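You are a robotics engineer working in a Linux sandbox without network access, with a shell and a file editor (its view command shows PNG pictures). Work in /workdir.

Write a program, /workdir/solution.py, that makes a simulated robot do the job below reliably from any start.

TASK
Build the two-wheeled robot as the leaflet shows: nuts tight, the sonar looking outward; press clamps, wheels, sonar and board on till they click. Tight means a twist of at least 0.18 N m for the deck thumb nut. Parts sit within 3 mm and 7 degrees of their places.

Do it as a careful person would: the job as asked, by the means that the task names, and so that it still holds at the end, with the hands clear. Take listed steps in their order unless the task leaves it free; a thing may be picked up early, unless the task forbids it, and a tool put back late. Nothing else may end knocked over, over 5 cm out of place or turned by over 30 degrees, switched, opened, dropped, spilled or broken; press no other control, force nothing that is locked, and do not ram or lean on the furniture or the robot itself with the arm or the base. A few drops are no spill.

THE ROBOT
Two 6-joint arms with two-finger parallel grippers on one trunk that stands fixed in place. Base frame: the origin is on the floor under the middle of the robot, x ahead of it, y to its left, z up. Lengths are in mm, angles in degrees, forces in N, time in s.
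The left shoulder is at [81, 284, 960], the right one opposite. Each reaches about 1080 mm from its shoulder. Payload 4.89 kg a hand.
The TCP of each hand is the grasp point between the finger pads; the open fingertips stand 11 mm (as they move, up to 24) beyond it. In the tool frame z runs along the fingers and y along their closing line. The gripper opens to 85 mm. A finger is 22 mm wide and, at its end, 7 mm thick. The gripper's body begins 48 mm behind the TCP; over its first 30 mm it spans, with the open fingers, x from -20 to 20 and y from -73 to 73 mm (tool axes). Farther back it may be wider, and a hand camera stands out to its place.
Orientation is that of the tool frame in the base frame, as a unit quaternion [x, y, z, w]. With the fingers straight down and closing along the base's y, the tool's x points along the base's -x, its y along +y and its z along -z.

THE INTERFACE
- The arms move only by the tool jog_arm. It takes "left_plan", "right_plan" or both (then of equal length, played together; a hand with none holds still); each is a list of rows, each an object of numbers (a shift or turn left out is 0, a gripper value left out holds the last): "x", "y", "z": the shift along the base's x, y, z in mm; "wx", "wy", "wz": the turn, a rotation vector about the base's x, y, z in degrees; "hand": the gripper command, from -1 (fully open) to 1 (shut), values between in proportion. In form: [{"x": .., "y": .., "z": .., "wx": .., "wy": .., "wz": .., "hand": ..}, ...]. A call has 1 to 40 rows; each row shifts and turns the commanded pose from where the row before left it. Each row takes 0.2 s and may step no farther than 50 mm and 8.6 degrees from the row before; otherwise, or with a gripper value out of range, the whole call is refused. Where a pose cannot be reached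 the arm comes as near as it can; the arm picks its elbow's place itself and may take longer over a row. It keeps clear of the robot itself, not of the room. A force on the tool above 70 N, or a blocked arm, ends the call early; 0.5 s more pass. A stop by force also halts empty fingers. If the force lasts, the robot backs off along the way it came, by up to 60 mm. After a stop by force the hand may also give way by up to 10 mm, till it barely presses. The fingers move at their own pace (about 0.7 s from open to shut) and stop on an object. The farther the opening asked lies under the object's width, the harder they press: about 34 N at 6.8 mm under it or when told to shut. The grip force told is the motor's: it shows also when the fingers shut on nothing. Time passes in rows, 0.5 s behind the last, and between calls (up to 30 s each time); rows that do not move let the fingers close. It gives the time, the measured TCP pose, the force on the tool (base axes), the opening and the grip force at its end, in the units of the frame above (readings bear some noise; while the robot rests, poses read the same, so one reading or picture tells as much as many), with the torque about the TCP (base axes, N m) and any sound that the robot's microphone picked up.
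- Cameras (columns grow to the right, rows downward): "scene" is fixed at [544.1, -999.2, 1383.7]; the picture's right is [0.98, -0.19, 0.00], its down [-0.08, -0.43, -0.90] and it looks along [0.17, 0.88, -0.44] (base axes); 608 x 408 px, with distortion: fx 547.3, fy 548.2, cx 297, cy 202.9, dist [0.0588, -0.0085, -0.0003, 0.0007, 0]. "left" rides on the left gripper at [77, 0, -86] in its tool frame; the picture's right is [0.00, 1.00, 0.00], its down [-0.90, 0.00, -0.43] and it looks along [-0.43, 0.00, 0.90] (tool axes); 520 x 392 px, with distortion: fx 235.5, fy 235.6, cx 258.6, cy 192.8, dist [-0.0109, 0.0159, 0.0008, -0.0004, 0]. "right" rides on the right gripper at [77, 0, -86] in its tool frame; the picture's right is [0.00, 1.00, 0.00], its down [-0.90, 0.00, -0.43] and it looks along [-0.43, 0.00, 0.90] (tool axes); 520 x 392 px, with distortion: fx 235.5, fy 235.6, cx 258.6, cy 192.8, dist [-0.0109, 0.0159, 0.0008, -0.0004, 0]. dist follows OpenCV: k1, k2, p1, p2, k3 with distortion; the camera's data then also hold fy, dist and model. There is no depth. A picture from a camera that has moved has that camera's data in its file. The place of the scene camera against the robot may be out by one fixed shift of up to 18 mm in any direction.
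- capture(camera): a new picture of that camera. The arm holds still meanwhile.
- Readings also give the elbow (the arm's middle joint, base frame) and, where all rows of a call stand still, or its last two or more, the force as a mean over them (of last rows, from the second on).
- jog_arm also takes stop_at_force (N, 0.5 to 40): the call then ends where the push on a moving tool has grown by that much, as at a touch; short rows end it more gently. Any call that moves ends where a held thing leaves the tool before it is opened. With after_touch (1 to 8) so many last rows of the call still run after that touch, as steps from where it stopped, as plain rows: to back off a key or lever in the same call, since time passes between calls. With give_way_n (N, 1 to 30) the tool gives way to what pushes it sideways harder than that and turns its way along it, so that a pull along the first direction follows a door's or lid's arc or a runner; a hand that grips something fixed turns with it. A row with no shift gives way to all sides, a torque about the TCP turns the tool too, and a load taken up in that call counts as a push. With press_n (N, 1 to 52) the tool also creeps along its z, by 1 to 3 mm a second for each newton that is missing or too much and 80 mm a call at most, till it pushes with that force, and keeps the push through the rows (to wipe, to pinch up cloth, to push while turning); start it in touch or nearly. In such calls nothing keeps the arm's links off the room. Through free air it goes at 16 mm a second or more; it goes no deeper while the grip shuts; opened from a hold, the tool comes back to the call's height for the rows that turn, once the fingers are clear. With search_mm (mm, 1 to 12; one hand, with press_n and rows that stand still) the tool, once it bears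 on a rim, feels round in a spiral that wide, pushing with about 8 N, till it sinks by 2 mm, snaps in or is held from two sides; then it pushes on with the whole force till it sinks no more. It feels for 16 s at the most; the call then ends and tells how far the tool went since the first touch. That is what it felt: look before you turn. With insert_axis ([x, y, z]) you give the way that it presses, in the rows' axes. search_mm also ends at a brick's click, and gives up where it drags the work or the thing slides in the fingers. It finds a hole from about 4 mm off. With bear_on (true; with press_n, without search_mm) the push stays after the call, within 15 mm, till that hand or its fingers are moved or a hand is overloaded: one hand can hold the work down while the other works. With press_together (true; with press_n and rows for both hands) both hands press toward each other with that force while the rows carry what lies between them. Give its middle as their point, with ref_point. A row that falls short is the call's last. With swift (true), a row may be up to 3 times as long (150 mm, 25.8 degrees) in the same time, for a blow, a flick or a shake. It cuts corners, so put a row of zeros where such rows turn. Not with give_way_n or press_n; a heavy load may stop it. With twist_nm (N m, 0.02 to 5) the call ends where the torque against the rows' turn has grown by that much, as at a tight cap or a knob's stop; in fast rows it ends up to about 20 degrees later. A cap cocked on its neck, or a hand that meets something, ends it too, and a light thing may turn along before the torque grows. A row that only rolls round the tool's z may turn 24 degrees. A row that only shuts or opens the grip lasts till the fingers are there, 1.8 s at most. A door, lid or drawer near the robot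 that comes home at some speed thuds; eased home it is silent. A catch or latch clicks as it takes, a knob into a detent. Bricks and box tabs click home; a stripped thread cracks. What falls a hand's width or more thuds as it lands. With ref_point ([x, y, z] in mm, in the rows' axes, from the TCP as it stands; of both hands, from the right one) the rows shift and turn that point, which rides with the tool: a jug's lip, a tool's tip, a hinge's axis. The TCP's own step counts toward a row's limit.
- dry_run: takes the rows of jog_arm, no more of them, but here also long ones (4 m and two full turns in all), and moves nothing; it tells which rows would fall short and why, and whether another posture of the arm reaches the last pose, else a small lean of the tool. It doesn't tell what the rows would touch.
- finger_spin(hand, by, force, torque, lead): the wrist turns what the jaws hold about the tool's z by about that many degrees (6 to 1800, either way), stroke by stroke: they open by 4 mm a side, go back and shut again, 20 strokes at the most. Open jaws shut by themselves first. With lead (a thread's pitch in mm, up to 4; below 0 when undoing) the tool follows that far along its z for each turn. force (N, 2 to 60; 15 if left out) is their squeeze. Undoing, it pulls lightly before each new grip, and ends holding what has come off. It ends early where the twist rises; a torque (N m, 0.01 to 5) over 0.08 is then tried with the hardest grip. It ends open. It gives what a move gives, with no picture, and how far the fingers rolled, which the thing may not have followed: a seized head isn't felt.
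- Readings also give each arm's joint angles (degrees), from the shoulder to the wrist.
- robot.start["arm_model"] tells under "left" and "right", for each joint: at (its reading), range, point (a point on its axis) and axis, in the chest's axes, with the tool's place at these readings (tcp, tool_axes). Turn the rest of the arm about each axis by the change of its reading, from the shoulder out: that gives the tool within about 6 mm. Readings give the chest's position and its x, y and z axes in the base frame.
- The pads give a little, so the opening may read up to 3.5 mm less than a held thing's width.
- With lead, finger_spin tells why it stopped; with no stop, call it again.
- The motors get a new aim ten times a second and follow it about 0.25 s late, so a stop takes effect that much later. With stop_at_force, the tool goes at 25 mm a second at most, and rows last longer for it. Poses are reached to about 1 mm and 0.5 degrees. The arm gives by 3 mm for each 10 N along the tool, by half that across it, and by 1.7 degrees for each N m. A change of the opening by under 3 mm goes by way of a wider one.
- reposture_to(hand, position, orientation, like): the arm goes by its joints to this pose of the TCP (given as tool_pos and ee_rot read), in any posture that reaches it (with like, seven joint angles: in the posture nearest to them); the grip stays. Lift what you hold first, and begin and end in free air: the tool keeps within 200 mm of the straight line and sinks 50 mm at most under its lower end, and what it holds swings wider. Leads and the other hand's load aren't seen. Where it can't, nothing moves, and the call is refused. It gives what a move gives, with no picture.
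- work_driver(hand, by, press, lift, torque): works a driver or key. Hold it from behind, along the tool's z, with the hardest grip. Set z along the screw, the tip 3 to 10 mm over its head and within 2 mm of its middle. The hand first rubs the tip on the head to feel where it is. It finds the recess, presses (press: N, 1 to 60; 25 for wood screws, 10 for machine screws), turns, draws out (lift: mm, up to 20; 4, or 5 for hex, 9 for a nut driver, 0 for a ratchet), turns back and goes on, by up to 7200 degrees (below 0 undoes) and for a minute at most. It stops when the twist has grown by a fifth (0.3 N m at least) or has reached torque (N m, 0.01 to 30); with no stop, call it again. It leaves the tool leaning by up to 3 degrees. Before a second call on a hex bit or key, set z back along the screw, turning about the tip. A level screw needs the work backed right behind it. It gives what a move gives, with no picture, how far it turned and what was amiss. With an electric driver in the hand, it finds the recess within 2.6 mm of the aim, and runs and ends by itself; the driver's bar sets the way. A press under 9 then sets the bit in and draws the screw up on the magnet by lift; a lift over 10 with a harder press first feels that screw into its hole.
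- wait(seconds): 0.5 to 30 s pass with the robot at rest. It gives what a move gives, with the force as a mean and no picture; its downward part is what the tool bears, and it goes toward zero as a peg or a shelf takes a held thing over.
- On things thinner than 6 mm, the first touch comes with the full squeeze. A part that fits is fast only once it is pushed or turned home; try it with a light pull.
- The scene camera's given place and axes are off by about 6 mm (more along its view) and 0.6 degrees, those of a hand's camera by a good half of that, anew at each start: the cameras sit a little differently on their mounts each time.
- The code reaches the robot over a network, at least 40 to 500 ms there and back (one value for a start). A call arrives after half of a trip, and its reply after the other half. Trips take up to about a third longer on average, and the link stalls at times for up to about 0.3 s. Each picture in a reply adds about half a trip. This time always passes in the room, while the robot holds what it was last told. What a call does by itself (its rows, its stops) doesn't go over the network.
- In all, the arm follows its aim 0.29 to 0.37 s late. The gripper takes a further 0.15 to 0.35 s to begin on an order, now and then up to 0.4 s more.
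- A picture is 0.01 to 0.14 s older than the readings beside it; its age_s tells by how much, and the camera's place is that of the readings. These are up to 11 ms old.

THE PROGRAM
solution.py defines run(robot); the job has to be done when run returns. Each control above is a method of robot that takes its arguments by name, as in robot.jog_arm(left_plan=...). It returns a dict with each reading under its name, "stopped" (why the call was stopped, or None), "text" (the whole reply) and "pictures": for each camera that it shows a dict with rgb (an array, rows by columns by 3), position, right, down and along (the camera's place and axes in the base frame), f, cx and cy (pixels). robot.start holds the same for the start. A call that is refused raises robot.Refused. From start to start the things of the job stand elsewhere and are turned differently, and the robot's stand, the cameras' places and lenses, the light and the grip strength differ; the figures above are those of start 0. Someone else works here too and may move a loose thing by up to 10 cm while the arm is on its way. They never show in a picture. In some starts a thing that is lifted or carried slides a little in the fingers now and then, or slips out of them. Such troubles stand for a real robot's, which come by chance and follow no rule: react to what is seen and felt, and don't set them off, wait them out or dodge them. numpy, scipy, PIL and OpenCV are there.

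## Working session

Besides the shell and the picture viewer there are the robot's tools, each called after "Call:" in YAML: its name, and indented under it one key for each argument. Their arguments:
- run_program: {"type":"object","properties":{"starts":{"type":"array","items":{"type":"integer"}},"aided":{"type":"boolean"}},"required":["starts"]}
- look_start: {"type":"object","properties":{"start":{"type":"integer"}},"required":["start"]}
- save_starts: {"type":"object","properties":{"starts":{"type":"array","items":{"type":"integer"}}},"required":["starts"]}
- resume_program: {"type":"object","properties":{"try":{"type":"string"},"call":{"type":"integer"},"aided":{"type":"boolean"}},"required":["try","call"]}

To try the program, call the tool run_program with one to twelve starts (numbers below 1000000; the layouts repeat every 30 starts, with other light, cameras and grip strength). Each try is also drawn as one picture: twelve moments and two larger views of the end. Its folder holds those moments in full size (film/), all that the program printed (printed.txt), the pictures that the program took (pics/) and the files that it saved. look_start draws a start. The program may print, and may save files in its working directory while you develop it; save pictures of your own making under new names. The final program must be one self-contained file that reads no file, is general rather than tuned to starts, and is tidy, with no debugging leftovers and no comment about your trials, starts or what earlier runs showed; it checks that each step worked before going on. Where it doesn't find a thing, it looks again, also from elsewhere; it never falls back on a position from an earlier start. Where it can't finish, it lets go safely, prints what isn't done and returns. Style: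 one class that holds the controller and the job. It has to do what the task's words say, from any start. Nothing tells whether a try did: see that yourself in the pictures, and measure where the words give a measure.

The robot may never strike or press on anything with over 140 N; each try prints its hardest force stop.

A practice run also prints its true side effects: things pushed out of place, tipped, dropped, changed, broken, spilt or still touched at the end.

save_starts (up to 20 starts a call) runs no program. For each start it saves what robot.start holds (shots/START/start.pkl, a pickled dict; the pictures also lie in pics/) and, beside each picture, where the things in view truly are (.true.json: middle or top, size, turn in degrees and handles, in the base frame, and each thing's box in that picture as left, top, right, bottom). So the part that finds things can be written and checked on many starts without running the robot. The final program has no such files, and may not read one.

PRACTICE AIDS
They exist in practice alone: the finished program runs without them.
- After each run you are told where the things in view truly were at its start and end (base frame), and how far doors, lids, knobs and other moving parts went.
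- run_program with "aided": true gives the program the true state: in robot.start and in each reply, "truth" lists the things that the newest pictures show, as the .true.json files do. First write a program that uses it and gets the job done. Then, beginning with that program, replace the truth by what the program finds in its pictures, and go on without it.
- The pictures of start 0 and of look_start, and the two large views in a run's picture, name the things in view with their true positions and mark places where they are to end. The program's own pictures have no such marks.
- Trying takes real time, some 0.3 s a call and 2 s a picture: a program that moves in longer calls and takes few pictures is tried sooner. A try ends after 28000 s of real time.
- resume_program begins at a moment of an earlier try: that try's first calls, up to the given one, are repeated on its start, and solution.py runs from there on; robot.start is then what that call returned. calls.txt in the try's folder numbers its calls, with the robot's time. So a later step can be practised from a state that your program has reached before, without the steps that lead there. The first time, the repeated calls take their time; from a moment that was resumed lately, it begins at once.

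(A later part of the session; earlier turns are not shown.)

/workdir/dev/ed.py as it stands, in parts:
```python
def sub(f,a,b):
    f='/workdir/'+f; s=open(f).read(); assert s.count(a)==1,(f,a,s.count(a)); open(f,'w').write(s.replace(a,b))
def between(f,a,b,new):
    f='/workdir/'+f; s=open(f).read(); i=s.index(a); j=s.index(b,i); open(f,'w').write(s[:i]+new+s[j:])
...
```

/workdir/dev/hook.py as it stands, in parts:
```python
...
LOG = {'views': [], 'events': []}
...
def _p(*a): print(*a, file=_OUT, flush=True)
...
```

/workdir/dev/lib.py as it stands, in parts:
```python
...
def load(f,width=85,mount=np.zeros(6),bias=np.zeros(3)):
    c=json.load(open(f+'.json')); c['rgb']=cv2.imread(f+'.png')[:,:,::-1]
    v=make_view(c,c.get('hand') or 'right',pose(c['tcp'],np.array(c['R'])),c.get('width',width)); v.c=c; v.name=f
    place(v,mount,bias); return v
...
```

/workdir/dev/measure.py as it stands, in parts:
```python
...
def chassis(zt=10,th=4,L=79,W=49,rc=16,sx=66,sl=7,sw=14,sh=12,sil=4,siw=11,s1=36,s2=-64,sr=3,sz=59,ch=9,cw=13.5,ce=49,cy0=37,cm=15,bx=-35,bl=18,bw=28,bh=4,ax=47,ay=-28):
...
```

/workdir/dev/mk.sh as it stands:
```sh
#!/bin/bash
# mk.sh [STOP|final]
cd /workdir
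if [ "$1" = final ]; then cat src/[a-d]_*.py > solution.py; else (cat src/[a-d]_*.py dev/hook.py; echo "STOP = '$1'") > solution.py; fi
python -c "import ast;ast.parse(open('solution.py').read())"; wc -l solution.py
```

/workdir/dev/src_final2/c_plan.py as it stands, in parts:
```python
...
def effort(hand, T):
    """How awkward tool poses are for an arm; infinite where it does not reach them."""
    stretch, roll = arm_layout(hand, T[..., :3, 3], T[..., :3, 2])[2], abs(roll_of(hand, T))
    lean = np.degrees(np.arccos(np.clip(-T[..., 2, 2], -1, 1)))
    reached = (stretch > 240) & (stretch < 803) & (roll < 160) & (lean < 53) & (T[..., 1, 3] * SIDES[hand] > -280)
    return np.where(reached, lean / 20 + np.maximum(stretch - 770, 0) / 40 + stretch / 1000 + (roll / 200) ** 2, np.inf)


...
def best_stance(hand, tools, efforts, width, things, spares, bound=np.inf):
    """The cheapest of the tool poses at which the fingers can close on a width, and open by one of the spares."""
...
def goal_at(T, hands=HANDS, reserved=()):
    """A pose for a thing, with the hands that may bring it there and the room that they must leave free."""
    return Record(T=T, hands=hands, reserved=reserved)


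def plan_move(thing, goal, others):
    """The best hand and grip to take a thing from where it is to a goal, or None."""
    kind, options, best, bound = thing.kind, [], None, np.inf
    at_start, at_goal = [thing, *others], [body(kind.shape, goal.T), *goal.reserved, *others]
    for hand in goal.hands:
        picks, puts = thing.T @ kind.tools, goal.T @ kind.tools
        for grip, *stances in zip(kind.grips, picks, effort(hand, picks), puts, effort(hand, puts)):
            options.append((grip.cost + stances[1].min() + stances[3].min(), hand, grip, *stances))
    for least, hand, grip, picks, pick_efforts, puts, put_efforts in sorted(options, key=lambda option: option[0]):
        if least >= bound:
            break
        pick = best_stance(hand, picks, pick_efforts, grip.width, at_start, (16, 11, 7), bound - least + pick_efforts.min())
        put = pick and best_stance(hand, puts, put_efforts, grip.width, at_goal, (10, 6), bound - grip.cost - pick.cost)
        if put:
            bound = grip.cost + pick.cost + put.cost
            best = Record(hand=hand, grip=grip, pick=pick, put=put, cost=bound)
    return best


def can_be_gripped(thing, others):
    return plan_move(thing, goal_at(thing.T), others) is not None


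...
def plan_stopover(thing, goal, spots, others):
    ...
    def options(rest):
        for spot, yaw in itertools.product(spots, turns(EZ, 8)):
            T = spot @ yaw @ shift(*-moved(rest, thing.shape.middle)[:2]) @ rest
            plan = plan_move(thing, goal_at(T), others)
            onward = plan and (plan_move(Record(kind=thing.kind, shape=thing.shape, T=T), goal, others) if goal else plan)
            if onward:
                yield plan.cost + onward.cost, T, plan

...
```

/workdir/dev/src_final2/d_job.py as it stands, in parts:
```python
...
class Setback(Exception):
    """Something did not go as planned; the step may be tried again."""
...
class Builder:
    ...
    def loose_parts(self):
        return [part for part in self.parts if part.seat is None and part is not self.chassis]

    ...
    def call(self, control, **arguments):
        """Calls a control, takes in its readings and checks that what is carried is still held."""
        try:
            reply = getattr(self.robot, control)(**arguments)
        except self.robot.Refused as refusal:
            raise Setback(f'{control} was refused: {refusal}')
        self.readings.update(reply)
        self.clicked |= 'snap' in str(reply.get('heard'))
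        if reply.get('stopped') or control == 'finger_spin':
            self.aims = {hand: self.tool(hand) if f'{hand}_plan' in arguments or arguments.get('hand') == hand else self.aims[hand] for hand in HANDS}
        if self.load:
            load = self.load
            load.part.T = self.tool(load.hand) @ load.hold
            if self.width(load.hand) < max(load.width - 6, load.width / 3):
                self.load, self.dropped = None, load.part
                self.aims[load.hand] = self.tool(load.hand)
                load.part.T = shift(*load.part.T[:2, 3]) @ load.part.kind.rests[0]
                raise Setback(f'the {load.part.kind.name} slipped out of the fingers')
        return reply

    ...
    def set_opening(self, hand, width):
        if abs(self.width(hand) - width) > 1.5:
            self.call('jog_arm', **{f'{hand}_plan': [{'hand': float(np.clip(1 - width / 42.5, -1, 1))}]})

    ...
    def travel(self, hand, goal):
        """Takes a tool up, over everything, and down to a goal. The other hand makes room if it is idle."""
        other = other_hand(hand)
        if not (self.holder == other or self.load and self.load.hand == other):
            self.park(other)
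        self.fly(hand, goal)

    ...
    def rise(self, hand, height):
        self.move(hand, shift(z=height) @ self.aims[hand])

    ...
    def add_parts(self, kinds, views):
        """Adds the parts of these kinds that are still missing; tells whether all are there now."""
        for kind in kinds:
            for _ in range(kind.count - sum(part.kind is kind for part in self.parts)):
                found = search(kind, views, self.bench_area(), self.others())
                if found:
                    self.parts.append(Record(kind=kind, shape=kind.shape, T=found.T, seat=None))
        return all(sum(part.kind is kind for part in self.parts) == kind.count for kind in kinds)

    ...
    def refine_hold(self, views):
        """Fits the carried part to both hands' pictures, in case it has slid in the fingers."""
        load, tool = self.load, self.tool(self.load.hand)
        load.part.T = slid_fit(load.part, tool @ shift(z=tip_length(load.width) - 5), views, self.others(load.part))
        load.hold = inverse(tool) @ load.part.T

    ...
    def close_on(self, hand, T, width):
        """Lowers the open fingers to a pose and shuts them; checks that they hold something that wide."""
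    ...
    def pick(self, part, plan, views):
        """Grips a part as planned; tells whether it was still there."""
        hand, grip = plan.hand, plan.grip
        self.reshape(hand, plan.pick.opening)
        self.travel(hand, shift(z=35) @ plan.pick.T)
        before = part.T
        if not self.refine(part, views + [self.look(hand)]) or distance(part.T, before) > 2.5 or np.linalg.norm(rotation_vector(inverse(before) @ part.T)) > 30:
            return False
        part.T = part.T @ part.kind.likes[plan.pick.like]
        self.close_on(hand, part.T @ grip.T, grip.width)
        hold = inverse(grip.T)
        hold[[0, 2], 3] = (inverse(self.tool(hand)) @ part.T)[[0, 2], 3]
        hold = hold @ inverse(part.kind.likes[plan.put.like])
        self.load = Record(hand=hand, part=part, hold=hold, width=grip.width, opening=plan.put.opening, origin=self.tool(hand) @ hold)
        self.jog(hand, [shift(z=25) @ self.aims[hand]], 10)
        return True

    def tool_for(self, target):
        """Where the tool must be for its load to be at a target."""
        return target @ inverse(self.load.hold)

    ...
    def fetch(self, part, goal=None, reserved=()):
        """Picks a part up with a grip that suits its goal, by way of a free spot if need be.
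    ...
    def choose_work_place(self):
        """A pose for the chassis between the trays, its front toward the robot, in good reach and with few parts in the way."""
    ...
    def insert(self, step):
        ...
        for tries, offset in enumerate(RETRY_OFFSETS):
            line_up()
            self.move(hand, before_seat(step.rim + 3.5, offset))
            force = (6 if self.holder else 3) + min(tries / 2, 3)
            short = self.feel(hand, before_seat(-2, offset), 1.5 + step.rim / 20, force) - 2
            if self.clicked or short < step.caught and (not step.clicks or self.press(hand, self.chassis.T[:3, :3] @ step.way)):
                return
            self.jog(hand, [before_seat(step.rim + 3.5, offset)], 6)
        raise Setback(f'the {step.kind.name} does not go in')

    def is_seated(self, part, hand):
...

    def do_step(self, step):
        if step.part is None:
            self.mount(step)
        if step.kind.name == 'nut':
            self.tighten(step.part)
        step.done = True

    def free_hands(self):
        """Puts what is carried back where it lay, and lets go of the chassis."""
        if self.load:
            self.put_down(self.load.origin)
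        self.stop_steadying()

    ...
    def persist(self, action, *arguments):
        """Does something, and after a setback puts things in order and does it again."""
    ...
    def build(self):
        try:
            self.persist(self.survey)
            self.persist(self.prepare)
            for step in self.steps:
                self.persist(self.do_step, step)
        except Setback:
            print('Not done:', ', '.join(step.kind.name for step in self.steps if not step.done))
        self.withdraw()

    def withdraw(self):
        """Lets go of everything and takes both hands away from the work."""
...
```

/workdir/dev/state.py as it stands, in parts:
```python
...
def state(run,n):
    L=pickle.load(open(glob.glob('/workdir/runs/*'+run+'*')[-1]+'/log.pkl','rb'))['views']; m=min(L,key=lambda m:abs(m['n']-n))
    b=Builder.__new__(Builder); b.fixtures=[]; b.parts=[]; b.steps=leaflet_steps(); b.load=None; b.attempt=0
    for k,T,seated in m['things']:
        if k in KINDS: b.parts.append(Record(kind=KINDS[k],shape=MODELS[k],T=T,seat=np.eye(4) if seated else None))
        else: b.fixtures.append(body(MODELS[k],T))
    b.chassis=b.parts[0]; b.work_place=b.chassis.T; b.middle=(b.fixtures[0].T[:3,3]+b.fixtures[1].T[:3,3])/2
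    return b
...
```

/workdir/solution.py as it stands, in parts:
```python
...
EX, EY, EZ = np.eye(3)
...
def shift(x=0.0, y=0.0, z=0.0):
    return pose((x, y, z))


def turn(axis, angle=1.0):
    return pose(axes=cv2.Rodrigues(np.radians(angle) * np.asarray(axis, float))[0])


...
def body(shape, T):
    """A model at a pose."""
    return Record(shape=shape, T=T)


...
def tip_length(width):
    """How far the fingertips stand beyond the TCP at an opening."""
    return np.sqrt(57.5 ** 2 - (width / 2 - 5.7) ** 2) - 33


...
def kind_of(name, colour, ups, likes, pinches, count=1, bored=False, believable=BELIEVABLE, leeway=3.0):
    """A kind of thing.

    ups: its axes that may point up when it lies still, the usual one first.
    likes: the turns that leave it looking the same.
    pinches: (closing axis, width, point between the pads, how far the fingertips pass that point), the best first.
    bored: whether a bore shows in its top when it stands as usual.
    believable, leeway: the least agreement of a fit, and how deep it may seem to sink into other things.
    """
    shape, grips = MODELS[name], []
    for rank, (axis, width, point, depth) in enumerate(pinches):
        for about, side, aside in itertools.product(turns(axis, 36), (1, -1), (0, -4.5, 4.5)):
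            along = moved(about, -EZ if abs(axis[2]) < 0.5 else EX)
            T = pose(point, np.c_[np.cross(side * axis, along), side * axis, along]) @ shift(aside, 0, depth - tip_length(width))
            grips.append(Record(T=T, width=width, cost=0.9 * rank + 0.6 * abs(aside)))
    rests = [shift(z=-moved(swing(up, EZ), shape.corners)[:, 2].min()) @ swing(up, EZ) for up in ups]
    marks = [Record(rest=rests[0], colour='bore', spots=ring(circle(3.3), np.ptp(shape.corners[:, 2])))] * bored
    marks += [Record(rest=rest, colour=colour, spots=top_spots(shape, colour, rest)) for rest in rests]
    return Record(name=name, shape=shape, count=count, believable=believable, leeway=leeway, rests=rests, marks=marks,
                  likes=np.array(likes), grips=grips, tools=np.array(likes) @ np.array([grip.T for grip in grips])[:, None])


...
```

View /tmp/m.png

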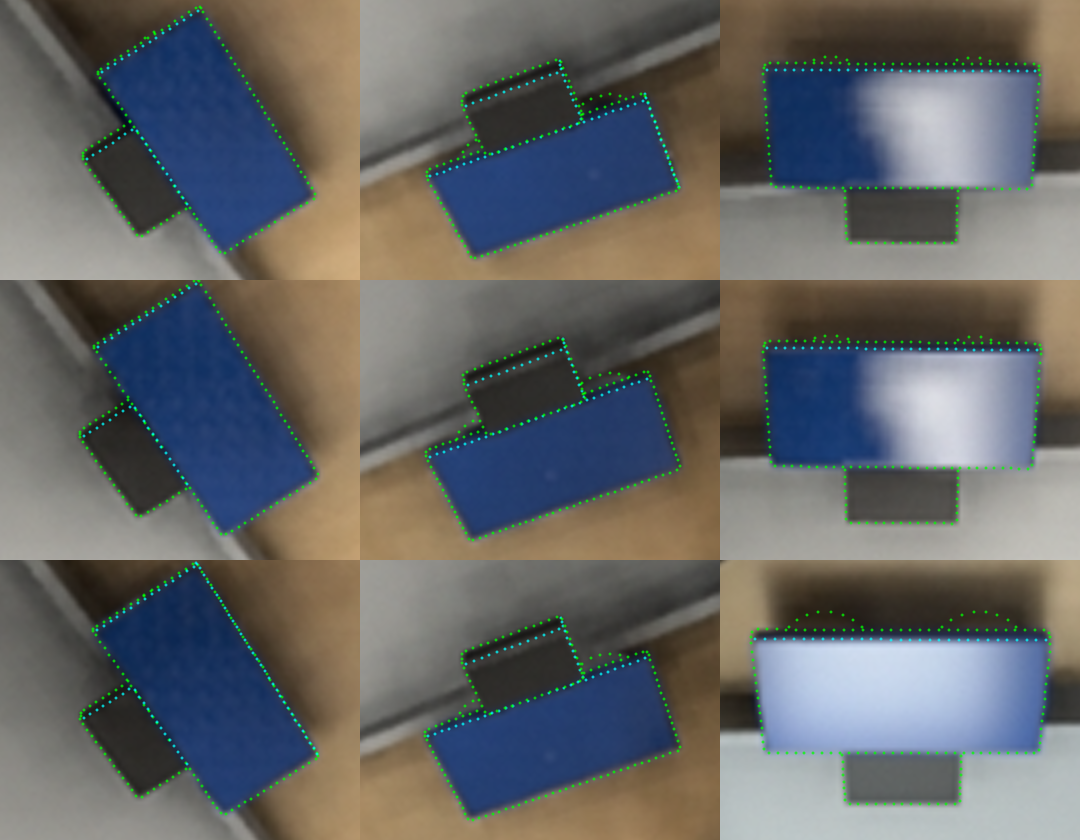

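```bash
cd /workdir && python - <<'EOF'
exec(open('dev/ed.py').read())
sub(A, "grips.append(Record(T=T, width=width, cost=0.9 * rank + 0.6 * abs(aside)))", "grips.append(Record(T=T, width=width, rank=rank, cost=0.9 * rank + 0.6 * abs(aside)))")
between(C, "def plan_move(thing, goal, others):", "def can_be_gripped", '''def plan_move(thing, goal, others):
    """The best hand and grip to take a thing from where it is to a goal, or None. Grips that have failed on it cost more."""
    kind, options, best, bound = thing.kind, [], None, np.inf
    at_start, at_goal = [thing, *others], [body(kind.shape, goal.T), *goal.reserved, *others]
    for hand in goal.hands:
        picks, puts = thing.T @ kind.tools, goal.T @ kind.tools
        for grip, *stances in zip(kind.grips, picks, effort(hand, picks), puts, effort(hand, puts)):
            cost = grip.cost + thing.failures.count((hand, grip.rank))
            options.append((cost + stances[1].min() + stances[3].min(), cost, hand, grip, *stances))
    for least, cost, hand, grip, picks, pick_efforts, puts, put_efforts in sorted(options, key=lambda option: option[0]):
        if least >= bound:
            break
        pick = best_stance(hand, picks, pick_efforts, grip.width, at_start, (16, 11, 7), bound - least + pick_efforts.min())
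        put = pick and best_stance(hand, puts, put_efforts, grip.width, at_goal, (10, 6), bound - cost - pick.cost)
        if put:
            bound = cost + pick.cost + put.cost
            best = Record(hand=hand, grip=grip, pick=pick, put=put, cost=bound)
    return best


''')
sub(C, "plan_move(Record(kind=thing.kind, shape=thing.shape, T=T), goal, others)", "plan_move(Record(**{**vars(thing), 'T': T}), goal, others)")
sub(D, "Record(kind=kind, shape=kind.shape, T=found.T, seat=None)", "Record(kind=kind, shape=kind.shape, T=found.T, seat=None, failures=[])")
sub(D, """        self.close_on(hand, part.T @ grip.T, grip.width)
""", """        try:
            self.close_on(hand, part.T @ grip.T, grip.width)
        except Setback:
            part.failures.append((hand, grip.rank))
            raise
""")
sub(D, "hold=hold, width=grip.width, opening=plan.put.opening", "hold=hold, grip=grip, opening=plan.put.opening")
sub(D, "< max(load.width - 6, load.width / 3)", "< max(load.grip.width - 6, load.grip.width / 3)")
sub(D, "tip_length(load.width) - 5", "tip_length(load.grip.width) - 5")
sub(D, """        raise Setback(f'the {step.kind.name} does not go in')
""", """        self.load.part.failures.append((hand, self.load.grip.rank))
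        raise Setback(f'the {step.kind.name} does not go in')
""")
between(D, "    def do_step(self, step):", "    def free_hands", "")
sub(D, """                self.persist(self.do_step, step)
""", """                self.persist(self.mount, step)
                if step.kind.name == 'nut':
                    self.persist(self.tighten, step.part)
                step.done = True
""")
EOF
grep -n "load.width\|do_step" src/*.py; sed -i 's/seat=np.eye(4) if seated else None))/seat=np.eye(4) if seated else None,failures=[]))/' dev/state.py
diff <(cat dev/src_final2/[a-d]_*.py) <(cat src/[a-d]_*.py) | grep -c .; sed -n '/def free_hands/,$p' src/d_job.py; grep -n -B3 -A3 "def free_hands" src/d_job.py | head; sed -n '/^def plan_move/,/^def leaning/p' src/c_plan.py | tail -12
cat > dev/drops.py <<'EOF'


# ---- deliberate drops, practice only
class Drops(Dev):
    done = False
    def drop(self, part, T):
        self.fetch(part, goal_at(T)); hand = self.load.hand
        self.travel(hand, self.tool_for(T)); self.load = None
        self.set_opening(hand, 85); self.rise(hand, 30)
        self.dropped = part; part.T = shift(*part.T[:2, 3] + (25, -20)) @ part.kind.rests[0]
        raise Setback('test drop')
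    def named(self, name, key=lambda p: p.T[1, 3]): return max((p for p in self.loose_parts() if p.kind.name == name), key=key)
    def build(self):
        try:
            self.persist(self.survey)
            case = min(((729, -119, 1), (547, 43, 2), (842, 20, 3), (768, 65, 4)), key=lambda c: np.hypot(*self.chassis.T[:2, 3] - c[:2]))[2]
            def once(trick, then):
                def test(*a):
                    if not self.done:
                        self.done = True; trick()
                    then(*a)
                return test
            if case == 1:
                self.persist(self.prepare)
                m = self.named('motor'); self.persist(once(lambda: self.drop(self.named('deck'), shift(*m.T[:2, 3] + (-25, -10), 42) @ turn(EZ, 145)), self.mount), self.steps[0])
                for step in self.steps[1:3]: self.persist(self.mount, step)
            if case == 2:
                self.work_place = self.choose_work_place()
                n = self.named('clamp'); self.persist(once(lambda: self.drop(self.named('deck'), shift(*n.T[:2, 3] + (-20, 0), 50) @ turn(EZ, 10)), lambda: self.fetch(n)))
            if case == 3:
                self.persist(self.prepare)
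                self.persist(once(lambda: self.drop(self.chassis, shift(0, 85, 30) @ self.chassis.T @ turn(EZ, 20)), self.prepare))
                self.persist(self.mount, self.steps[0])
            if case == 4:
                self.persist(self.prepare)
                for step in self.steps[:3]: self.persist(self.mount, step)
                self.persist(once(lambda: self.drop(self.named('clamp'), self.chassis.T @ shift(15, 28, 85)), self.mount), self.steps[3])
                self.persist(self.mount, self.steps[4])
        except Setback: print('FAILED')
        self.withdraw()
Dev0, Dev1 = Dev, Drops
def run(robot):
    t0 = time.time(); d = Drops(robot)
    try: d.build()
    except Exception: _p(traceback.format_exc()); print(traceback.format_exc()[-600:])
    _p('end t%.0f calls %d real %.0f' % (d.readings['t'], d.n, time.time() - t0))
    pickle.dump(LOG, open('log.pkl', 'wb'))
EOF
dev/mk.sh && cat dev/drops.py >> solution.py && python -c "import ast;ast.parse(open('solution.py').read())"
```

```text
68
    def free_hands(self):
        """Puts what is carried back where it lay, and lets go of the chassis."""
        if self.load:
            self.put_down(self.load.origin)
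        self.stop_steadying()

    def take_stock(self):
        """Looks where a part that slipped has come to lie, and where the chassis stands."""
        dropped, self.dropped = self.dropped, None
        if dropped and dropped is not self.chassis:
            self.inspect(dropped, nearer_hand(middle_of(dropped)))
        if self.chassis:
            self.inspect(self.chassis, nearer_hand(middle_of(self.chassis)))

    def persist(self, action, *arguments):
        """Does something, and after a setback puts things in order and does it again."""
        for self.attempt in range(8):
            try:
                self.free_hands()
                if self.attempt:
                    self.take_stock()
                return action(*arguments)
            except Setback as setback:
                print(f'Setback: {setback}.')
        raise Setback('too many setbacks')

    def build(self):
        try:
            self.persist(self.survey)
            self.persist(self.prepare)
            for step in self.steps:
                self.persist(self.mount, step)
                if step.kind.name == 'nut':
                    self.persist(self.tighten, step.part)
                step.done = True
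        except Setback:
            print('Not done:', ', '.join(step.kind.name for step in self.steps if not step.done))
        self.withdraw()

    def withdraw(self):
        """Lets go of everything and takes both hands away from the work."""
        for _ in range(3):
            try:
                self.free_hands()
                for hand in HANDS:
                    self.park(hand)
                return
            except Setback as setback:
                print(f'Setback: {setback}.')


def run(robot):
    Builder(robot).build()
653-            raise Setback('the nut is not tight on the deck')
654-        print(f'A nut withstood {torque} N m.' if torque else f'Not sure: the fingers slip on a nut before {TIGHT} N m.')
655-
656:    def free_hands(self):
657-        """Puts what is carried back where it lay, and lets go of the chassis."""
658-        if self.load:
659-            self.put_down(self.load.origin)
        put = pick and best_stance(hand, puts, put_efforts, grip.width, at_goal, (10, 6), bound - cost - pick.cost)
        if put:
            bound = cost + pick.cost + put.cost
            best = Record(hand=hand, grip=grip, pick=pick, put=put, cost=bound)
    return best


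def can_be_gripped(thing, others):
    return plan_move(thing, goal_at(thing.T), others) is not None


def leaning(bearing, lean):
1657 solution.py
```

Call:
run_program:
  starts: [2011,2018,2022,2026]
  aided: true

```text
start 2011: the program ran to its end; ended at 707 s after 287 calls; force stops 0; side effects: none; picture: runs/039_start2011/film.png
truly, at the start (base frame, mm): robot chassis middle [729.0, -119.0, 770.0], turned -90.0 degrees; drive motor middle [625.0, 98.0, 754.0], turned -96.0 degrees; deck pillar middle [774.0, 314.0, 756.0], turned 65.0 degrees; drive motor middle [625.0, -258.0, 754.0], turned -87.0 degrees; deck pillar middle [588.0, -461.0, 756.0], turned 126.0 degrees; battery pack middle [528.0, 171.0, 750.0], turned 88.0 degrees; top deck middle [563.0, -44.0, 746.0], turned 48.0 degrees; motor clamp middle [684.0, 205.0, 758.0], turned -134.0 degrees; motor clamp middle [700.0, -375.0, 758.0], turned 130.0 degrees; drive wheel middle [625.0, 215.0, 770.0], turned 72.0 degrees; drive wheel middle [625.0, -375.0, 770.0], turned 69.0 degrees; deck thumb nut middle [594.0, 175.0, 751.0], turned 90.0 degrees; deck thumb nut middle [739.0, -437.0, 747.0], turned -155.0 degrees; control board middle [923.0, -387.0, 749.0], turned -6.0 degrees; sonar head middle [534.0, -318.0, 747.0], turned -90.0 degrees; second robot tray middle [690.0, -305.0, 747.0], turned -90.0 degrees
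truly, at the end (base frame, mm): robot chassis middle [611.0, -81.0, 770.0], turned -90.0 degrees; drive motor middle [611.0, -49.0, 766.0], turned -87.0 degrees; deck pillar middle [774.0, 314.0, 756.0], turned 65.0 degrees; drive motor middle [611.0, -114.0, 766.0], turned 52.0 degrees; deck pillar middle [588.0, -461.0, 756.0], turned 126.0 degrees; battery pack middle [646.0, -82.0, 762.0], turned 91.0 degrees; top deck middle [631.0, 341.0, 746.0], turned 90.0 degrees; motor clamp middle [684.0, 205.0, 758.0], turned -134.0 degrees; motor clamp middle [700.0, -375.0, 758.0], turned 130.0 degrees; drive wheel middle [625.0, 215.0, 770.0], turned 71.0 degrees; drive wheel middle [625.0, -375.0, 770.0], turned 70.0 degrees; deck thumb nut middle [594.0, 175.0, 751.0], turned 90.0 degrees; deck thumb nut middle [739.0, -437.0, 747.0], turned -155.0 degrees; control board middle [923.0, -387.0, 749.0], turned -6.0 degrees; sonar head middle [534.0, -318.0, 747.0], turned -90.0 degrees; second robot tray middle [690.0, -305.0, 747.0], turned -90.0 degrees
Setback: test drop.

start 2018: the program ran to its end; ended at 330 s after 150 calls; force stops 0; side effects: none; picture: runs/039_start2018/film.png
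truly, at the start (base frame, mm): robot chassis middle [547.0, 43.0, 770.0], turned 69.0 degrees; drive motor middle [594.0, 277.0, 754.0], turned -88.0 degrees; deck pillar middle [495.0, 156.0, 756.0], turned -115.0 degrees; drive motor middle [593.0, -111.0, 754.0], turned -87.0 degrees; deck pillar middle [545.0, -68.0, 760.0], turned 123.0 degrees; battery pack middle [707.0, 101.0, 750.0], turned -34.0 degrees; top deck middle [743.0, 386.0, 758.0], turned 107.0 degrees; motor clamp middle [741.0, 248.0, 758.0], turned -85.0 degrees; motor clamp middle [592.0, -317.0, 754.0], turned 47.0 degrees; drive wheel middle [590.0, 393.0, 770.0], turned 72.0 degrees; drive wheel middle [593.0, -227.0, 770.0], turned 68.0 degrees; deck thumb nut middle [493.0, 387.0, 747.0], turned 53.0 degrees; deck thumb nut middle [488.0, -134.0, 747.0], turned 46.0 degrees; control board middle [687.0, -74.0, 753.0], turned 104.0 degrees; sonar head middle [766.0, 7.0, 747.0], turned -101.0 degrees; second robot tray middle [658.0, -157.0, 747.0], turned -90.0 degrees
truly, at the end (base frame, mm): robot chassis middle [547.0, 43.0, 770.0], turned 69.0 degrees; drive motor middle [594.0, 277.0, 754.0], turned -89.0 degrees; deck pillar middle [495.0, 156.0, 756.0], turned -115.0 degrees; drive motor middle [593.0, -111.0, 754.0], turned -87.0 degrees; deck pillar middle [545.0, -68.0, 760.0], turned 123.0 degrees; battery pack middle [707.0, 101.0, 750.0], turned -34.0 degrees; top deck middle [709.0, 249.0, 774.0], turned 97.0 degrees; motor clamp middle [741.0, 248.0, 758.0], turned -85.0 degrees; motor clamp middle [592.0, -317.0, 754.0], turned 47.0 degrees; drive wheel middle [590.0, 393.0, 770.0], turned 72.0 degrees; drive wheel middle [593.0, -227.0, 770.0], turned 68.0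 degrees; deck thumb nut middle [493.0, 387.0, 747.0], turned 53.0 degrees; deck thumb nut middle [488.0, -134.0, 747.0], turned 46.0 degrees; control board middle [687.0, -74.0, 753.0], turned 104.0 degrees; sonar head middle [766.0, 7.0, 747.0], turned -101.0 degrees; first robot tray middle [657.0, 325.0, 747.0], turned -88.0 degrees
Setback: test drop.
Setback: the deck cannot be gripped.
Setback: the deck cannot be gripped.
Setback: the deck cannot be gripped.
Setback: the deck cannot be gripped.
Setback: the deck cannot be gripped.
Setback: the deck cannot be gripped.
Setback: the deck cannot be gripped.
FAILED

start 2022: the program ran to its end; ended at 487 s after 198 calls; force stops 0; side effects: none; picture: runs/039_start2022/film.png
truly, at the start (base frame, mm): robot chassis middle [842.0, 20.0, 770.0], turned -64.0 degrees; drive motor middle [725.0, 198.0, 754.0], turned -90.0 degrees; deck pillar middle [653.0, 312.0, 756.0], turned -132.0 degrees; drive motor middle [725.0, -159.0, 754.0], turned -87.0 degrees; deck pillar middle [734.0, -398.0, 756.0], turned 116.0 degrees; battery pack middle [634.0, 235.0, 750.0], turned 22.0 degrees; top deck middle [905.0, 298.0, 757.0], turned 72.0 degrees; motor clamp middle [671.0, 86.0, 754.0], turned 168.0 degrees; motor clamp middle [684.0, -3.0, 754.0], turned 13.0 degrees; drive wheel middle [725.0, 315.0, 770.0], turned 70.0 degrees; drive wheel middle [725.0, -275.0, 770.0], turned 69.0 degrees; deck thumb nut middle [707.0, 403.0, 747.0], turned -56.0 degrees; deck thumb nut middle [968.0, -272.0, 747.0], turned 172.0 degrees; control board middle [826.0, -324.0, 752.0], turned 84.0 degrees; sonar head middle [640.0, -202.0, 747.0], turned -141.0 degrees; second robot tray middle [790.0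, -205.0, 747.0], turned -90.0 degrees
truly, at the end (base frame, mm): robot chassis middle [675.0, 21.0, 770.0], turned -90.0 degrees; drive motor middle [725.0, 199.0, 754.0], turned -90.0 degrees; deck pillar middle [653.0, 312.0, 756.0], turned -132.0 degrees; drive motor middle [725.0, -159.0, 754.0], turned -87.0 degrees; deck pillar middle [734.0, -398.0, 756.0], turned 116.0 degrees; battery pack middle [710.0, 21.0, 762.0], turned -90.0 degrees; top deck middle [905.0, 298.0, 757.0], turned 72.0 degrees; motor clamp middle [830.0, 181.0, 758.0], turned -180.0 degrees; motor clamp middle [791.0, -180.0, 758.0], turned 0.0 degrees; drive wheel middle [725.0, 315.0, 770.0], turned 70.0 degrees; deck thumb nut middle [707.0, 403.0, 747.0], turned -56.0 degrees; deck thumb nut middle [968.0, -272.0, 747.0], turned 172.0 degrees; control board middle [826.0, -324.0, 752.0], turned 84.0 degrees; sonar head middle [640.0, -202.0, 747.0], turned -141.0 degrees; first robot tray middle [790.0, 245.0, 747.0], turned -90.0 degrees; second robot tray middle [790.0, -205.0, 747.0], turned -90.0 degrees
Setback: test drop.

start 2026: the program ran to its end; ended at 1969 s after 1102 calls; force stops 0; side effects: none; picture: runs/039_start2026/film.png
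truly, at the start (base frame, mm): robot chassis middle [768.0, 65.0, 770.0], turned -130.0 degrees; drive motor middle [687.0, 250.0, 754.0], turned -92.0 degrees; deck pillar middle [833.0, 300.0, 760.0], turned -129.0 degrees; drive motor middle [675.0, -108.0, 754.0], turned -87.0 degrees; deck pillar middle [697.0, -172.0, 760.0], turned 27.0 degrees; battery pack middle [630.0, 76.0, 750.0], turned 80.0 degrees; top deck middle [873.0, 394.0, 757.0], turned 60.0 degrees; motor clamp middle [591.0, 313.0, 754.0], turned -160.0 degrees; motor clamp middle [866.0, -195.0, 756.0], turned -83.0 degrees; drive wheel middle [685.0, 367.0, 770.0], turned 72.0 degrees; drive wheel middle [675.0, -225.0, 770.0], turned 69.0 degrees; deck thumb nut middle [645.0, 318.0, 751.0], turned -122.0 degrees; deck thumb nut middle [580.0, -202.0, 747.0], turned -100.0 degrees; control board middle [584.0, 1.0, 749.0], turned 92.0 degrees; sonar head middle [755.0, -64.0, 751.0], turned 179.0 degrees; second robot tray middle [740.0, -155.0, 747.0], turned -90.0 degrees
truly, at the end (base frame, mm): robot chassis middle [705.0, 74.0, 770.0], turned -91.0 degrees; drive motor middle [706.0, 107.0, 766.0], turned -87.0 degrees; deck pillar middle [833.0, 300.0, 760.0], turned -129.0 degrees; drive motor middle [705.0, 41.0, 766.0], turned 169.0 degrees; deck pillar middle [697.0, -172.0, 760.0], turned 27.0 degrees; battery pack middle [740.0, 74.0, 762.0], turned 89.0 degrees; top deck middle [873.0, 394.0, 757.0], turned 60.0 degrees; motor clamp middle [656.0, 54.0, 766.0], turned 69.0 degrees; motor clamp middle [705.0, 48.0, 767.0], turned 90.0 degrees; drive wheel middle [685.0, 367.0, 770.0], turned 71.0 degrees; drive wheel middle [675.0, -225.0, 770.0], turned 71.0 degrees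; deck thumb nut middle [645.0, 318.0, 751.0], turned -122.0 degrees; deck thumb nut middle [580.0, -202.0, 747.0], turned -100.0 degrees; control board middle [584.0, 1.0, 749.0], turned 92.0 degrees; sonar head middle [755.0, -64.0, 751.0], turned 179.0 degrees; first robot tray middle [752.0, 298.0, 747.0], turned -89.0 degrees
Setback: the motor slipped out of the fingers.
Setback: test drop.
Setback: the clamp does not go in.
Setback: the clamp does not go in.
Setback: the clamp does not go in.
Setback: the clamp does not go in.
Setback: the clamp does not go in.
Setback: the clamp does not go in.
Setback: the clamp does not go in.
Setback: the clamp does not go in.
FAILED
```

```bash
cd /workdir && dev/mk.sh final; grep -v "^    " runs/039_start2018/trace.txt | sed -n '/test/,$p' | cut -c1-190 | head -24; echo ======; grep -v "^    " runs/039_start2026/trace.txt | sed -n '/test clamp/,$p' | cut -c1-200 | head -90
```

```text
1569 solution.py
t117 #59 test 
  #63 refine deck True [743.6 385.9 12.3|-1.5 0.4 17.2] d0.3 ['0.84', '0.89'] truth[-0.6, -0.0, -0.3]
  #63 pick deck left w38 g0.0 cost1.2 lean 2>0 roll 8>13 open 54>48
  #66 refine deck True [743.6 386.0 12.2|-1.5 0.4 17.2] d0.1 ['0.83', '0.89', '0.93'] truth[-0.6, -0.1, -0.2]
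  #73 SETBACK test drop
  #77 refine deck False [745.7 227.7 0.0|0.0 0.0 0.0] d0.0 ['0.13', '0.09'] truth[-36.7, 21.3, 28.0]
  search deck 2 ('0.89', '[711.2 249.4 28.5|-0.6 -15.4 7.2]') 2s
  #81 refine deck True [710.9 249.3 28.6|-1.0 -15.5 7.2] d0.3 ['0.86', '0.89'] truth[-0.3, -0.2, -0.4]
t183 #86 test 
  #90 refine deck True [711.0 249.1 28.4|-0.8 -15.5 7.2] d0.3 ['0.87', '0.90'] truth[-0.4, 0.0, -0.2]
  #90 SETBACK the deck cannot be gripped
t204 #95 test 
  #99 refine deck True [711.2 249.1 28.6|-0.9 -15.5 7.1] d0.3 ['0.86', '0.90'] truth[-0.6, -0.0, -0.4]
  #99 SETBACK the deck cannot be gripped
t227 #105 test 
  #110 refine deck True [711.1 249.0 28.4|-0.9 -15.5 7.1] d0.3 ['0.87', '0.90'] truth[-0.5, 0.1, -0.2]
  #110 SETBACK the deck cannot be gripped
t248 #114 test 
  #118 refine deck True [711.0 249.3 28.8|-0.7 -15.5 7.2] d0.5 ['0.86', '0.89'] truth[-0.4, -0.2, -0.6]
  #118 SETBACK the deck cannot be gripped
t271 #124 test 
  #128 refine deck True [711.1 249.3 28.6|-0.9 -15.5 7.1] d0.3 ['0.86', '0.89'] truth[-0.5, -0.2, -0.4]
  #128 SETBACK the deck cannot be gripped
t294 #134 test 
======
t484 #225 test clamp
  #231 refine clamp True [591.2 312.7 14.4|-0.0 0.0 -69.4] d1.3 ['0.73', '0.70'] truth[-0.2, 0.3, -0.4]
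  #231 pick clamp left w28 g0.0 cost1.2 lean 0>0 roll 18>-70 open 44>38
  #234 refine clamp True [591.2 312.7 14.3|-0.0 0.0 -69.5] d0.1 ['0.73', '0.70', '0.72'] truth[-0.2, 0.3, -0.3]
  #244 SETBACK test drop
  #248 refine clamp False [715.1 24.7 14.2|0.0 0.0 0.0] d0.0 ['0.03', '0.05'] truth[-58.1, 22.3, 11.8]
  search clamp 2 ('0.57', '[660.2 46.2 23.1|2.3 -18.1 59.5]') 8s
  #254 refine clamp True [657.7 49.2 22.9|-6.8 -23.2 60.5] d3.9 ['0.39', '0.62'] truth[-0.7, -2.2, 3.1]
  #258 chassis True [0.05 -0.16 -0.00|0.0 -0.0 0.1] 0.67 truth[-0.2, -0.3, -0.0]
t566 #258 test clamp
  #265 refine clamp True [866.3 -194.9 16.2|0.0 8.4 7.5] d0.3 ['0.73', '0.75'] truth[-0.3, -0.1, -0.2]
  #265 pick clamp right w28 g0.9 cost3.1 lean 8>0 roll -89>64 open 44>38
  #270 refine clamp True [866.1 -194.9 16.4|-0.5 8.4 7.6] d0.2 ['0.73', '0.75', '0.75'] truth[-0.1, -0.1, -0.4]
  #281 hold [-0.15, 0.32, -1.09] [-0.5, 1.3, 0.3] ['0.64', '0.59'] truth[0.1, 0.0, -0.7]
  #281 chassis True [0.29 0.36 0.00|0.0 0.0 0.1] 0.66 truth[0.1, 0.1, -0.0]
   #283 heard snap
  #283 feel 3.0 [-0.6, -0.3, 3.0] [-0.1, -0.2, 0.5] [-0.1, 0.19, 0.01] True 28.2
t628 #287 mount clamp
  #294 refine clamp True [657.2 48.7 23.3|-9.1 -22.9 61.2] d0.8 ['0.37', '0.64'] truth[-1.2, -2.7, 2.7]
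  #294 pick clamp left w28 g0.9 cost5.5 lean 25>0 roll -3>-74 open 35>38
  #297 refine clamp True [656.9 48.0 21.5|-8.5 -17.0 60.8] d1.9 ['0.35', '0.60', '0.36'] truth[-0.9, -2.0, 4.5]
  #307 hold [0.0, 0.0, 0.0] [0.0, 0.0, 0.0] ['0.18', '0.28'] truth[-0.4, -1.0, 5.8]
  #307 chassis True [-0.40 -0.35 -0.00|-0.0 -0.0 -0.5] 0.72 truth[-0.3, -0.3, -0.0]
  #309 feel 22.2 [0.0, 0.3, 22.2] [-0.4, 0.1, 1.0] [0.01, -0.01, -0.01] True 22.8
  #312 hold [0.0, -0.0, 0.0] [-0.0, 0.0, -0.0] ['0.18', '0.34'] truth[-0.9, -0.9, 6.2]
  #312 chassis True [0.09 0.05 -0.00|0.0 0.0 -0.1] 0.69 truth[-0.2, -0.2, -0.0]
  #314 feel 22.4 [-0.7, 0.0, 22.4] [-0.2, -0.3, 0.8] [0.0, 0.03, 0.0] True 22.8
  #317 hold [-6.79, 0.3, -4.47] [-0.3, -4.2, -0.6] ['0.35', '0.35'] truth[-0.6, 6.4, 1.6]
  #317 chassis True [-0.01 0.03 0.00|-0.0 -0.0 0.0] 0.67 truth[-0.2, -0.2, -0.0]
  #319 feel 27.0 [0.7, -0.5, 27.0] [-0.1, -0.1, -0.2] [-0.04, 0.01, 0.0] True 22.3
  #322 hold [0.0, -0.0, 0.0] [-0.0, 0.0, -0.0] ['0.34', '0.33'] truth[-0.6, 5.4, 1.6]
  #322 chassis True [-0.05 -0.07 -0.00|0.0 -0.0 0.1] 0.70 truth[-0.2, -0.3, -0.0]
  #324 feel 27.2 [-0.4, 0.3, 27.2] [0.4, -0.1, 1.0] [-0.02, 0.03, -0.01] True 22.3
  #327 hold [0.0, 0.0, -0.0] [0.0, 0.0, 0.0] ['0.27', '0.32'] truth[-0.6, 5.7, 1.3]
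  #327 chassis True [-0.05 0.03 0.00|0.0 -0.0 -0.0] 0.69 truth[-0.3, -0.2, -0.0]
  #329 feel 27.3 [0.9, -0.0, 27.3] [-0.3, 1.2, 1.3] [-0.02, -0.01, -0.02] True 22.3
  #332 hold [-0.0, -0.0, 0.0] [0.0, -0.0, -0.0] ['0.30', '0.28'] truth[-1.0, 5.7, 1.4]
  #332 chassis True [0.03 -0.05 0.00|-0.0 -0.0 -0.0] 0.70 truth[-0.2, -0.3, -0.0]
  #334 feel 27.2 [0.1, 0.1, 27.2] [0.7, -0.3, 0.8] [0.03, -0.01, 0.02] True 22.3
  #337 hold [0.0, -0.0, 0.0] [0.0, -0.0, 0.0] ['0.27', '0.31'] truth[-0.9, 5.7, 1.7]
  #337 chassis True [-0.02 -0.00 -0.00|0.0 -0.0 0.0] 0.71 truth[-0.3, -0.3, -0.0]
  #339 feel 27.2 [-0.8, -0.5, 27.2] [0.7, 1.6, 1.8] [-0.05, -0.04, 0.01] True 22.3
  #342 hold [0.0, 0.0, 0.0] [0.0, 0.0, -0.0] ['0.28', '0.29'] truth[-0.9, 6.0, 1.7]
  #342 chassis True [0.02 0.03 -0.00|-0.0 0.0 -0.0] 0.70 truth[-0.3, -0.3, -0.0]
  #344 feel 27.0 [0.6, -0.2, 27.0] [1.0, -0.1, 2.0] [-0.02, 0.03, 0.02] True 22.3
  #347 hold [0.0, 0.0, -0.0] [0.0, -0.0, 0.0] ['0.28', '0.31'] truth[-0.5, 5.6, 2.1]
  #347 chassis True [-0.03 -0.01 0.00|-0.0 0.0 -0.0] 0.70 truth[-0.3, -0.3, -0.0]
  #349 feel 27.2 [0.2, 0.3, 27.2] [1.3, -0.2, 2.3] [-0.01, 0.01, 0.01] True 22.3
  #352 hold [0.0, 0.0, 0.0] [0.0, 0.0, -0.0] ['0.26', '0.28'] truth[-0.7, 5.9, 1.5]
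  #352 chassis True [-0.01 0.06 0.00|-0.0 -0.0 0.0] 0.70 truth[-0.3, -0.2, -0.0]
  #354 feel 27.2 [-0.5, -0.3, 27.2] [-0.1, 1.4, 0.9] [-0.03, -0.03, 0.02] True 22.3
  #357 hold [-0.0, 0.0, 0.0] [0.0, -0.0, -0.0] ['0.32', '0.29'] truth[-0.6, 5.9, 1.4]
  #357 chassis True [-0.03 0.06 0.00|0.0 -0.0 -0.0] 0.69 truth[-0.3, -0.2, -0.0]
  #359 feel 26.9 [0.8, 0.6, 26.9] [0.4, -0.3, 1.4] [-0.04, -0.01, -0.01] True 22.3
  #362 hold [-0.0, 0.0, 0.0] [-0.0, 0.0, 0.0] ['0.28', '0.30'] truth[-0.6, 6.1, 1.6]
  #362 chassis True [0.03 -0.06 -0.00|0.0 0.0 0.0] 0.70 truth[-0.3, -0.2, -0.0]
  #364 feel 27.1 [0.2, 0.5, 27.1] [0.3, 0.6, 0.0] [0.0, 0.04, 0.03] True 22.3
  #367 hold [0.0, 0.0, -0.0] [0.0, 0.0, 0.0] ['0.28', '0.27'] truth[-0.4, 5.5, 1.3]
  #367 chassis True [-0.06 0.03 -0.00|0.0 0.0 -0.0] 0.73 truth[-0.4, -0.2, -0.0]
  #369 feel 27.5 [-0.2, -0.8, 27.5] [-1.4, -0.4, 0.7] [-0.01, -0.02, 0.0] True 22.3
  #372 hold [0.0, -0.0, -0.0] [-0.0, 0.0, -0.0] ['0.28', '0.28'] truth[-0.4, 5.5, 1.9]
  #372 chassis True [0.05 0.03 -0.00|-0.0 -0.0 0.0] 0.70 truth[-0.3, -0.2, -0.0]
  #375 feel 26.9 [0.9, 0.1, 26.9] [0.3, -0.3, 2.3] [-0.04, 0.01, 0.03] True 22.3
  #376 SETBACK the clamp does not go in
  #376 put [656.7 47.5 21.4|-8.3 -17.1 60.7]
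  #382 feel 16.8 [-0.1, 0.2, 16.8] [1.8, -0.2, 0.9] [0.0, 0.02, -0.02] True 22.3
  #391 chassis True [0.51 -0.29 -0.00|0.0 -0.0 -0.1] 0.69 truth[0.2, 0.5, -0.0]
t795 #391 mount clamp
  #399 refine clamp False [656.6 47.6 34.2|-8.6 -17.0 60.9] d0.0 ['0.15', '0.24'] truth[1.4, 3.4, -3.2]
  search clamp 2 ('0.67', '[657.9 50.9 31.4|-0.2 -21.4 154.5]') 8s
  #409 refine clamp True [658.4 50.9 30.8|-0.2 -21.0 155.3] d0.7 ['0.58', '0.57'] truth[-0.4, 0.1, 0.2]
  #409 pick clamp left w28 g2.7 cost9.8 lean 45>40 roll -79>91 open 44>38
  #413 refine clamp True [658.3 50.8 30.7|-0.6 -20.3 154.8] d0.1 ['0.58', '0.56', '0.64'] truth[-0.3, 0.2, 0.3]
  #423 hold [0.0, 0.0, -0.0] [-0.0, 0.0, 0.0] ['0.61', '0.46'] truth[-0.1, -0.1, -0.4]
  #423 chassis True [-0.26 0.09 0.00|0.0 0.0 0.0] 0.74 truth[-0.1, 0.6, -0.0]
  #425 feel 27.1 [0.4, 1.0, 27.1] [0.0, 0.1, 0.1] [-0.01, 0.02, -0.01] True 28.6
  #428 hold [0.0, -0.0, 0.0] [-0.0, 0.0, -0.0] ['0.55', '0.48'] truth[0.3, 0.3, -0.3]
  #428 chassis True [0.02 -0.15 -0.00|-0.0 0.0 -0.0] 0.73 truth[-0.0, 0.5, 0.0]
  #430 feel 27.0 [0.3, -0.7, 27.0] [-0.2, -0.3, 2.3] [0.0, 0.03, -0.02] True 28.6
  #433 hold [0.0, 0.0, 0.0] [-0.0, -0.0, 0.0] ['0.60', '0.52'] truth[0.4, 0.6, -0.3]
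  #433 chassis True [0.02 0.13 0.00|0.0 -0.0 0.0] 0.74 truth[-0.0, 0.6, -0.0]
  #435 feel 27.1 [0.5, 0.1, 27.1] [-0.5, 1.7, 1.3] [0.04, 0.0, -0.01] True 28.6
  #438 hold [0.0, -0.0, 0.0] [-0.0, -0.0, 0.0] ['0.57', '0.52'] truth[-0.2, 0.3, -0.6]
  #438 chassis True [0.02 -0.09 -0.00|-0.0 0.0 -0.0] 0.75 truth[0.0, 0.5, -0.0]
  #440 feel 27.1 [0.2, -0.1, 27.1] [-0.2, 0.8, 1.2] [-0.01, -0.06, -0.02] True 28.6
  #443 hold [0.0, 0.0, 0.0] [-0.0, -0.0, 0.0] ['0.57', '0.50'] truth[-0.1, -0.4, -0.6]
  #443 chassis True [-0.03 -0.03 -0.00|-0.0 -0.0 -0.0] 0.72 truth[-0.0, 0.5, -0.0]
  #445 feel 27.1 [0.5, 0.4, 27.1] [0.4, -0.2, 0.8] [0.0, -0.03, -0.01] True 28.6
  #448 hold [0.0, 0.0, -0.0] [0.0, -0.0, 0.0] ['0.60', '0.51'] truth[0.2, 0.5, -0.3]
  #448 chassis True [0.06 0.07 0.00|0.0 -0.0 0.0] 0.74 truth[0.0, 0.6, -0.0]
```

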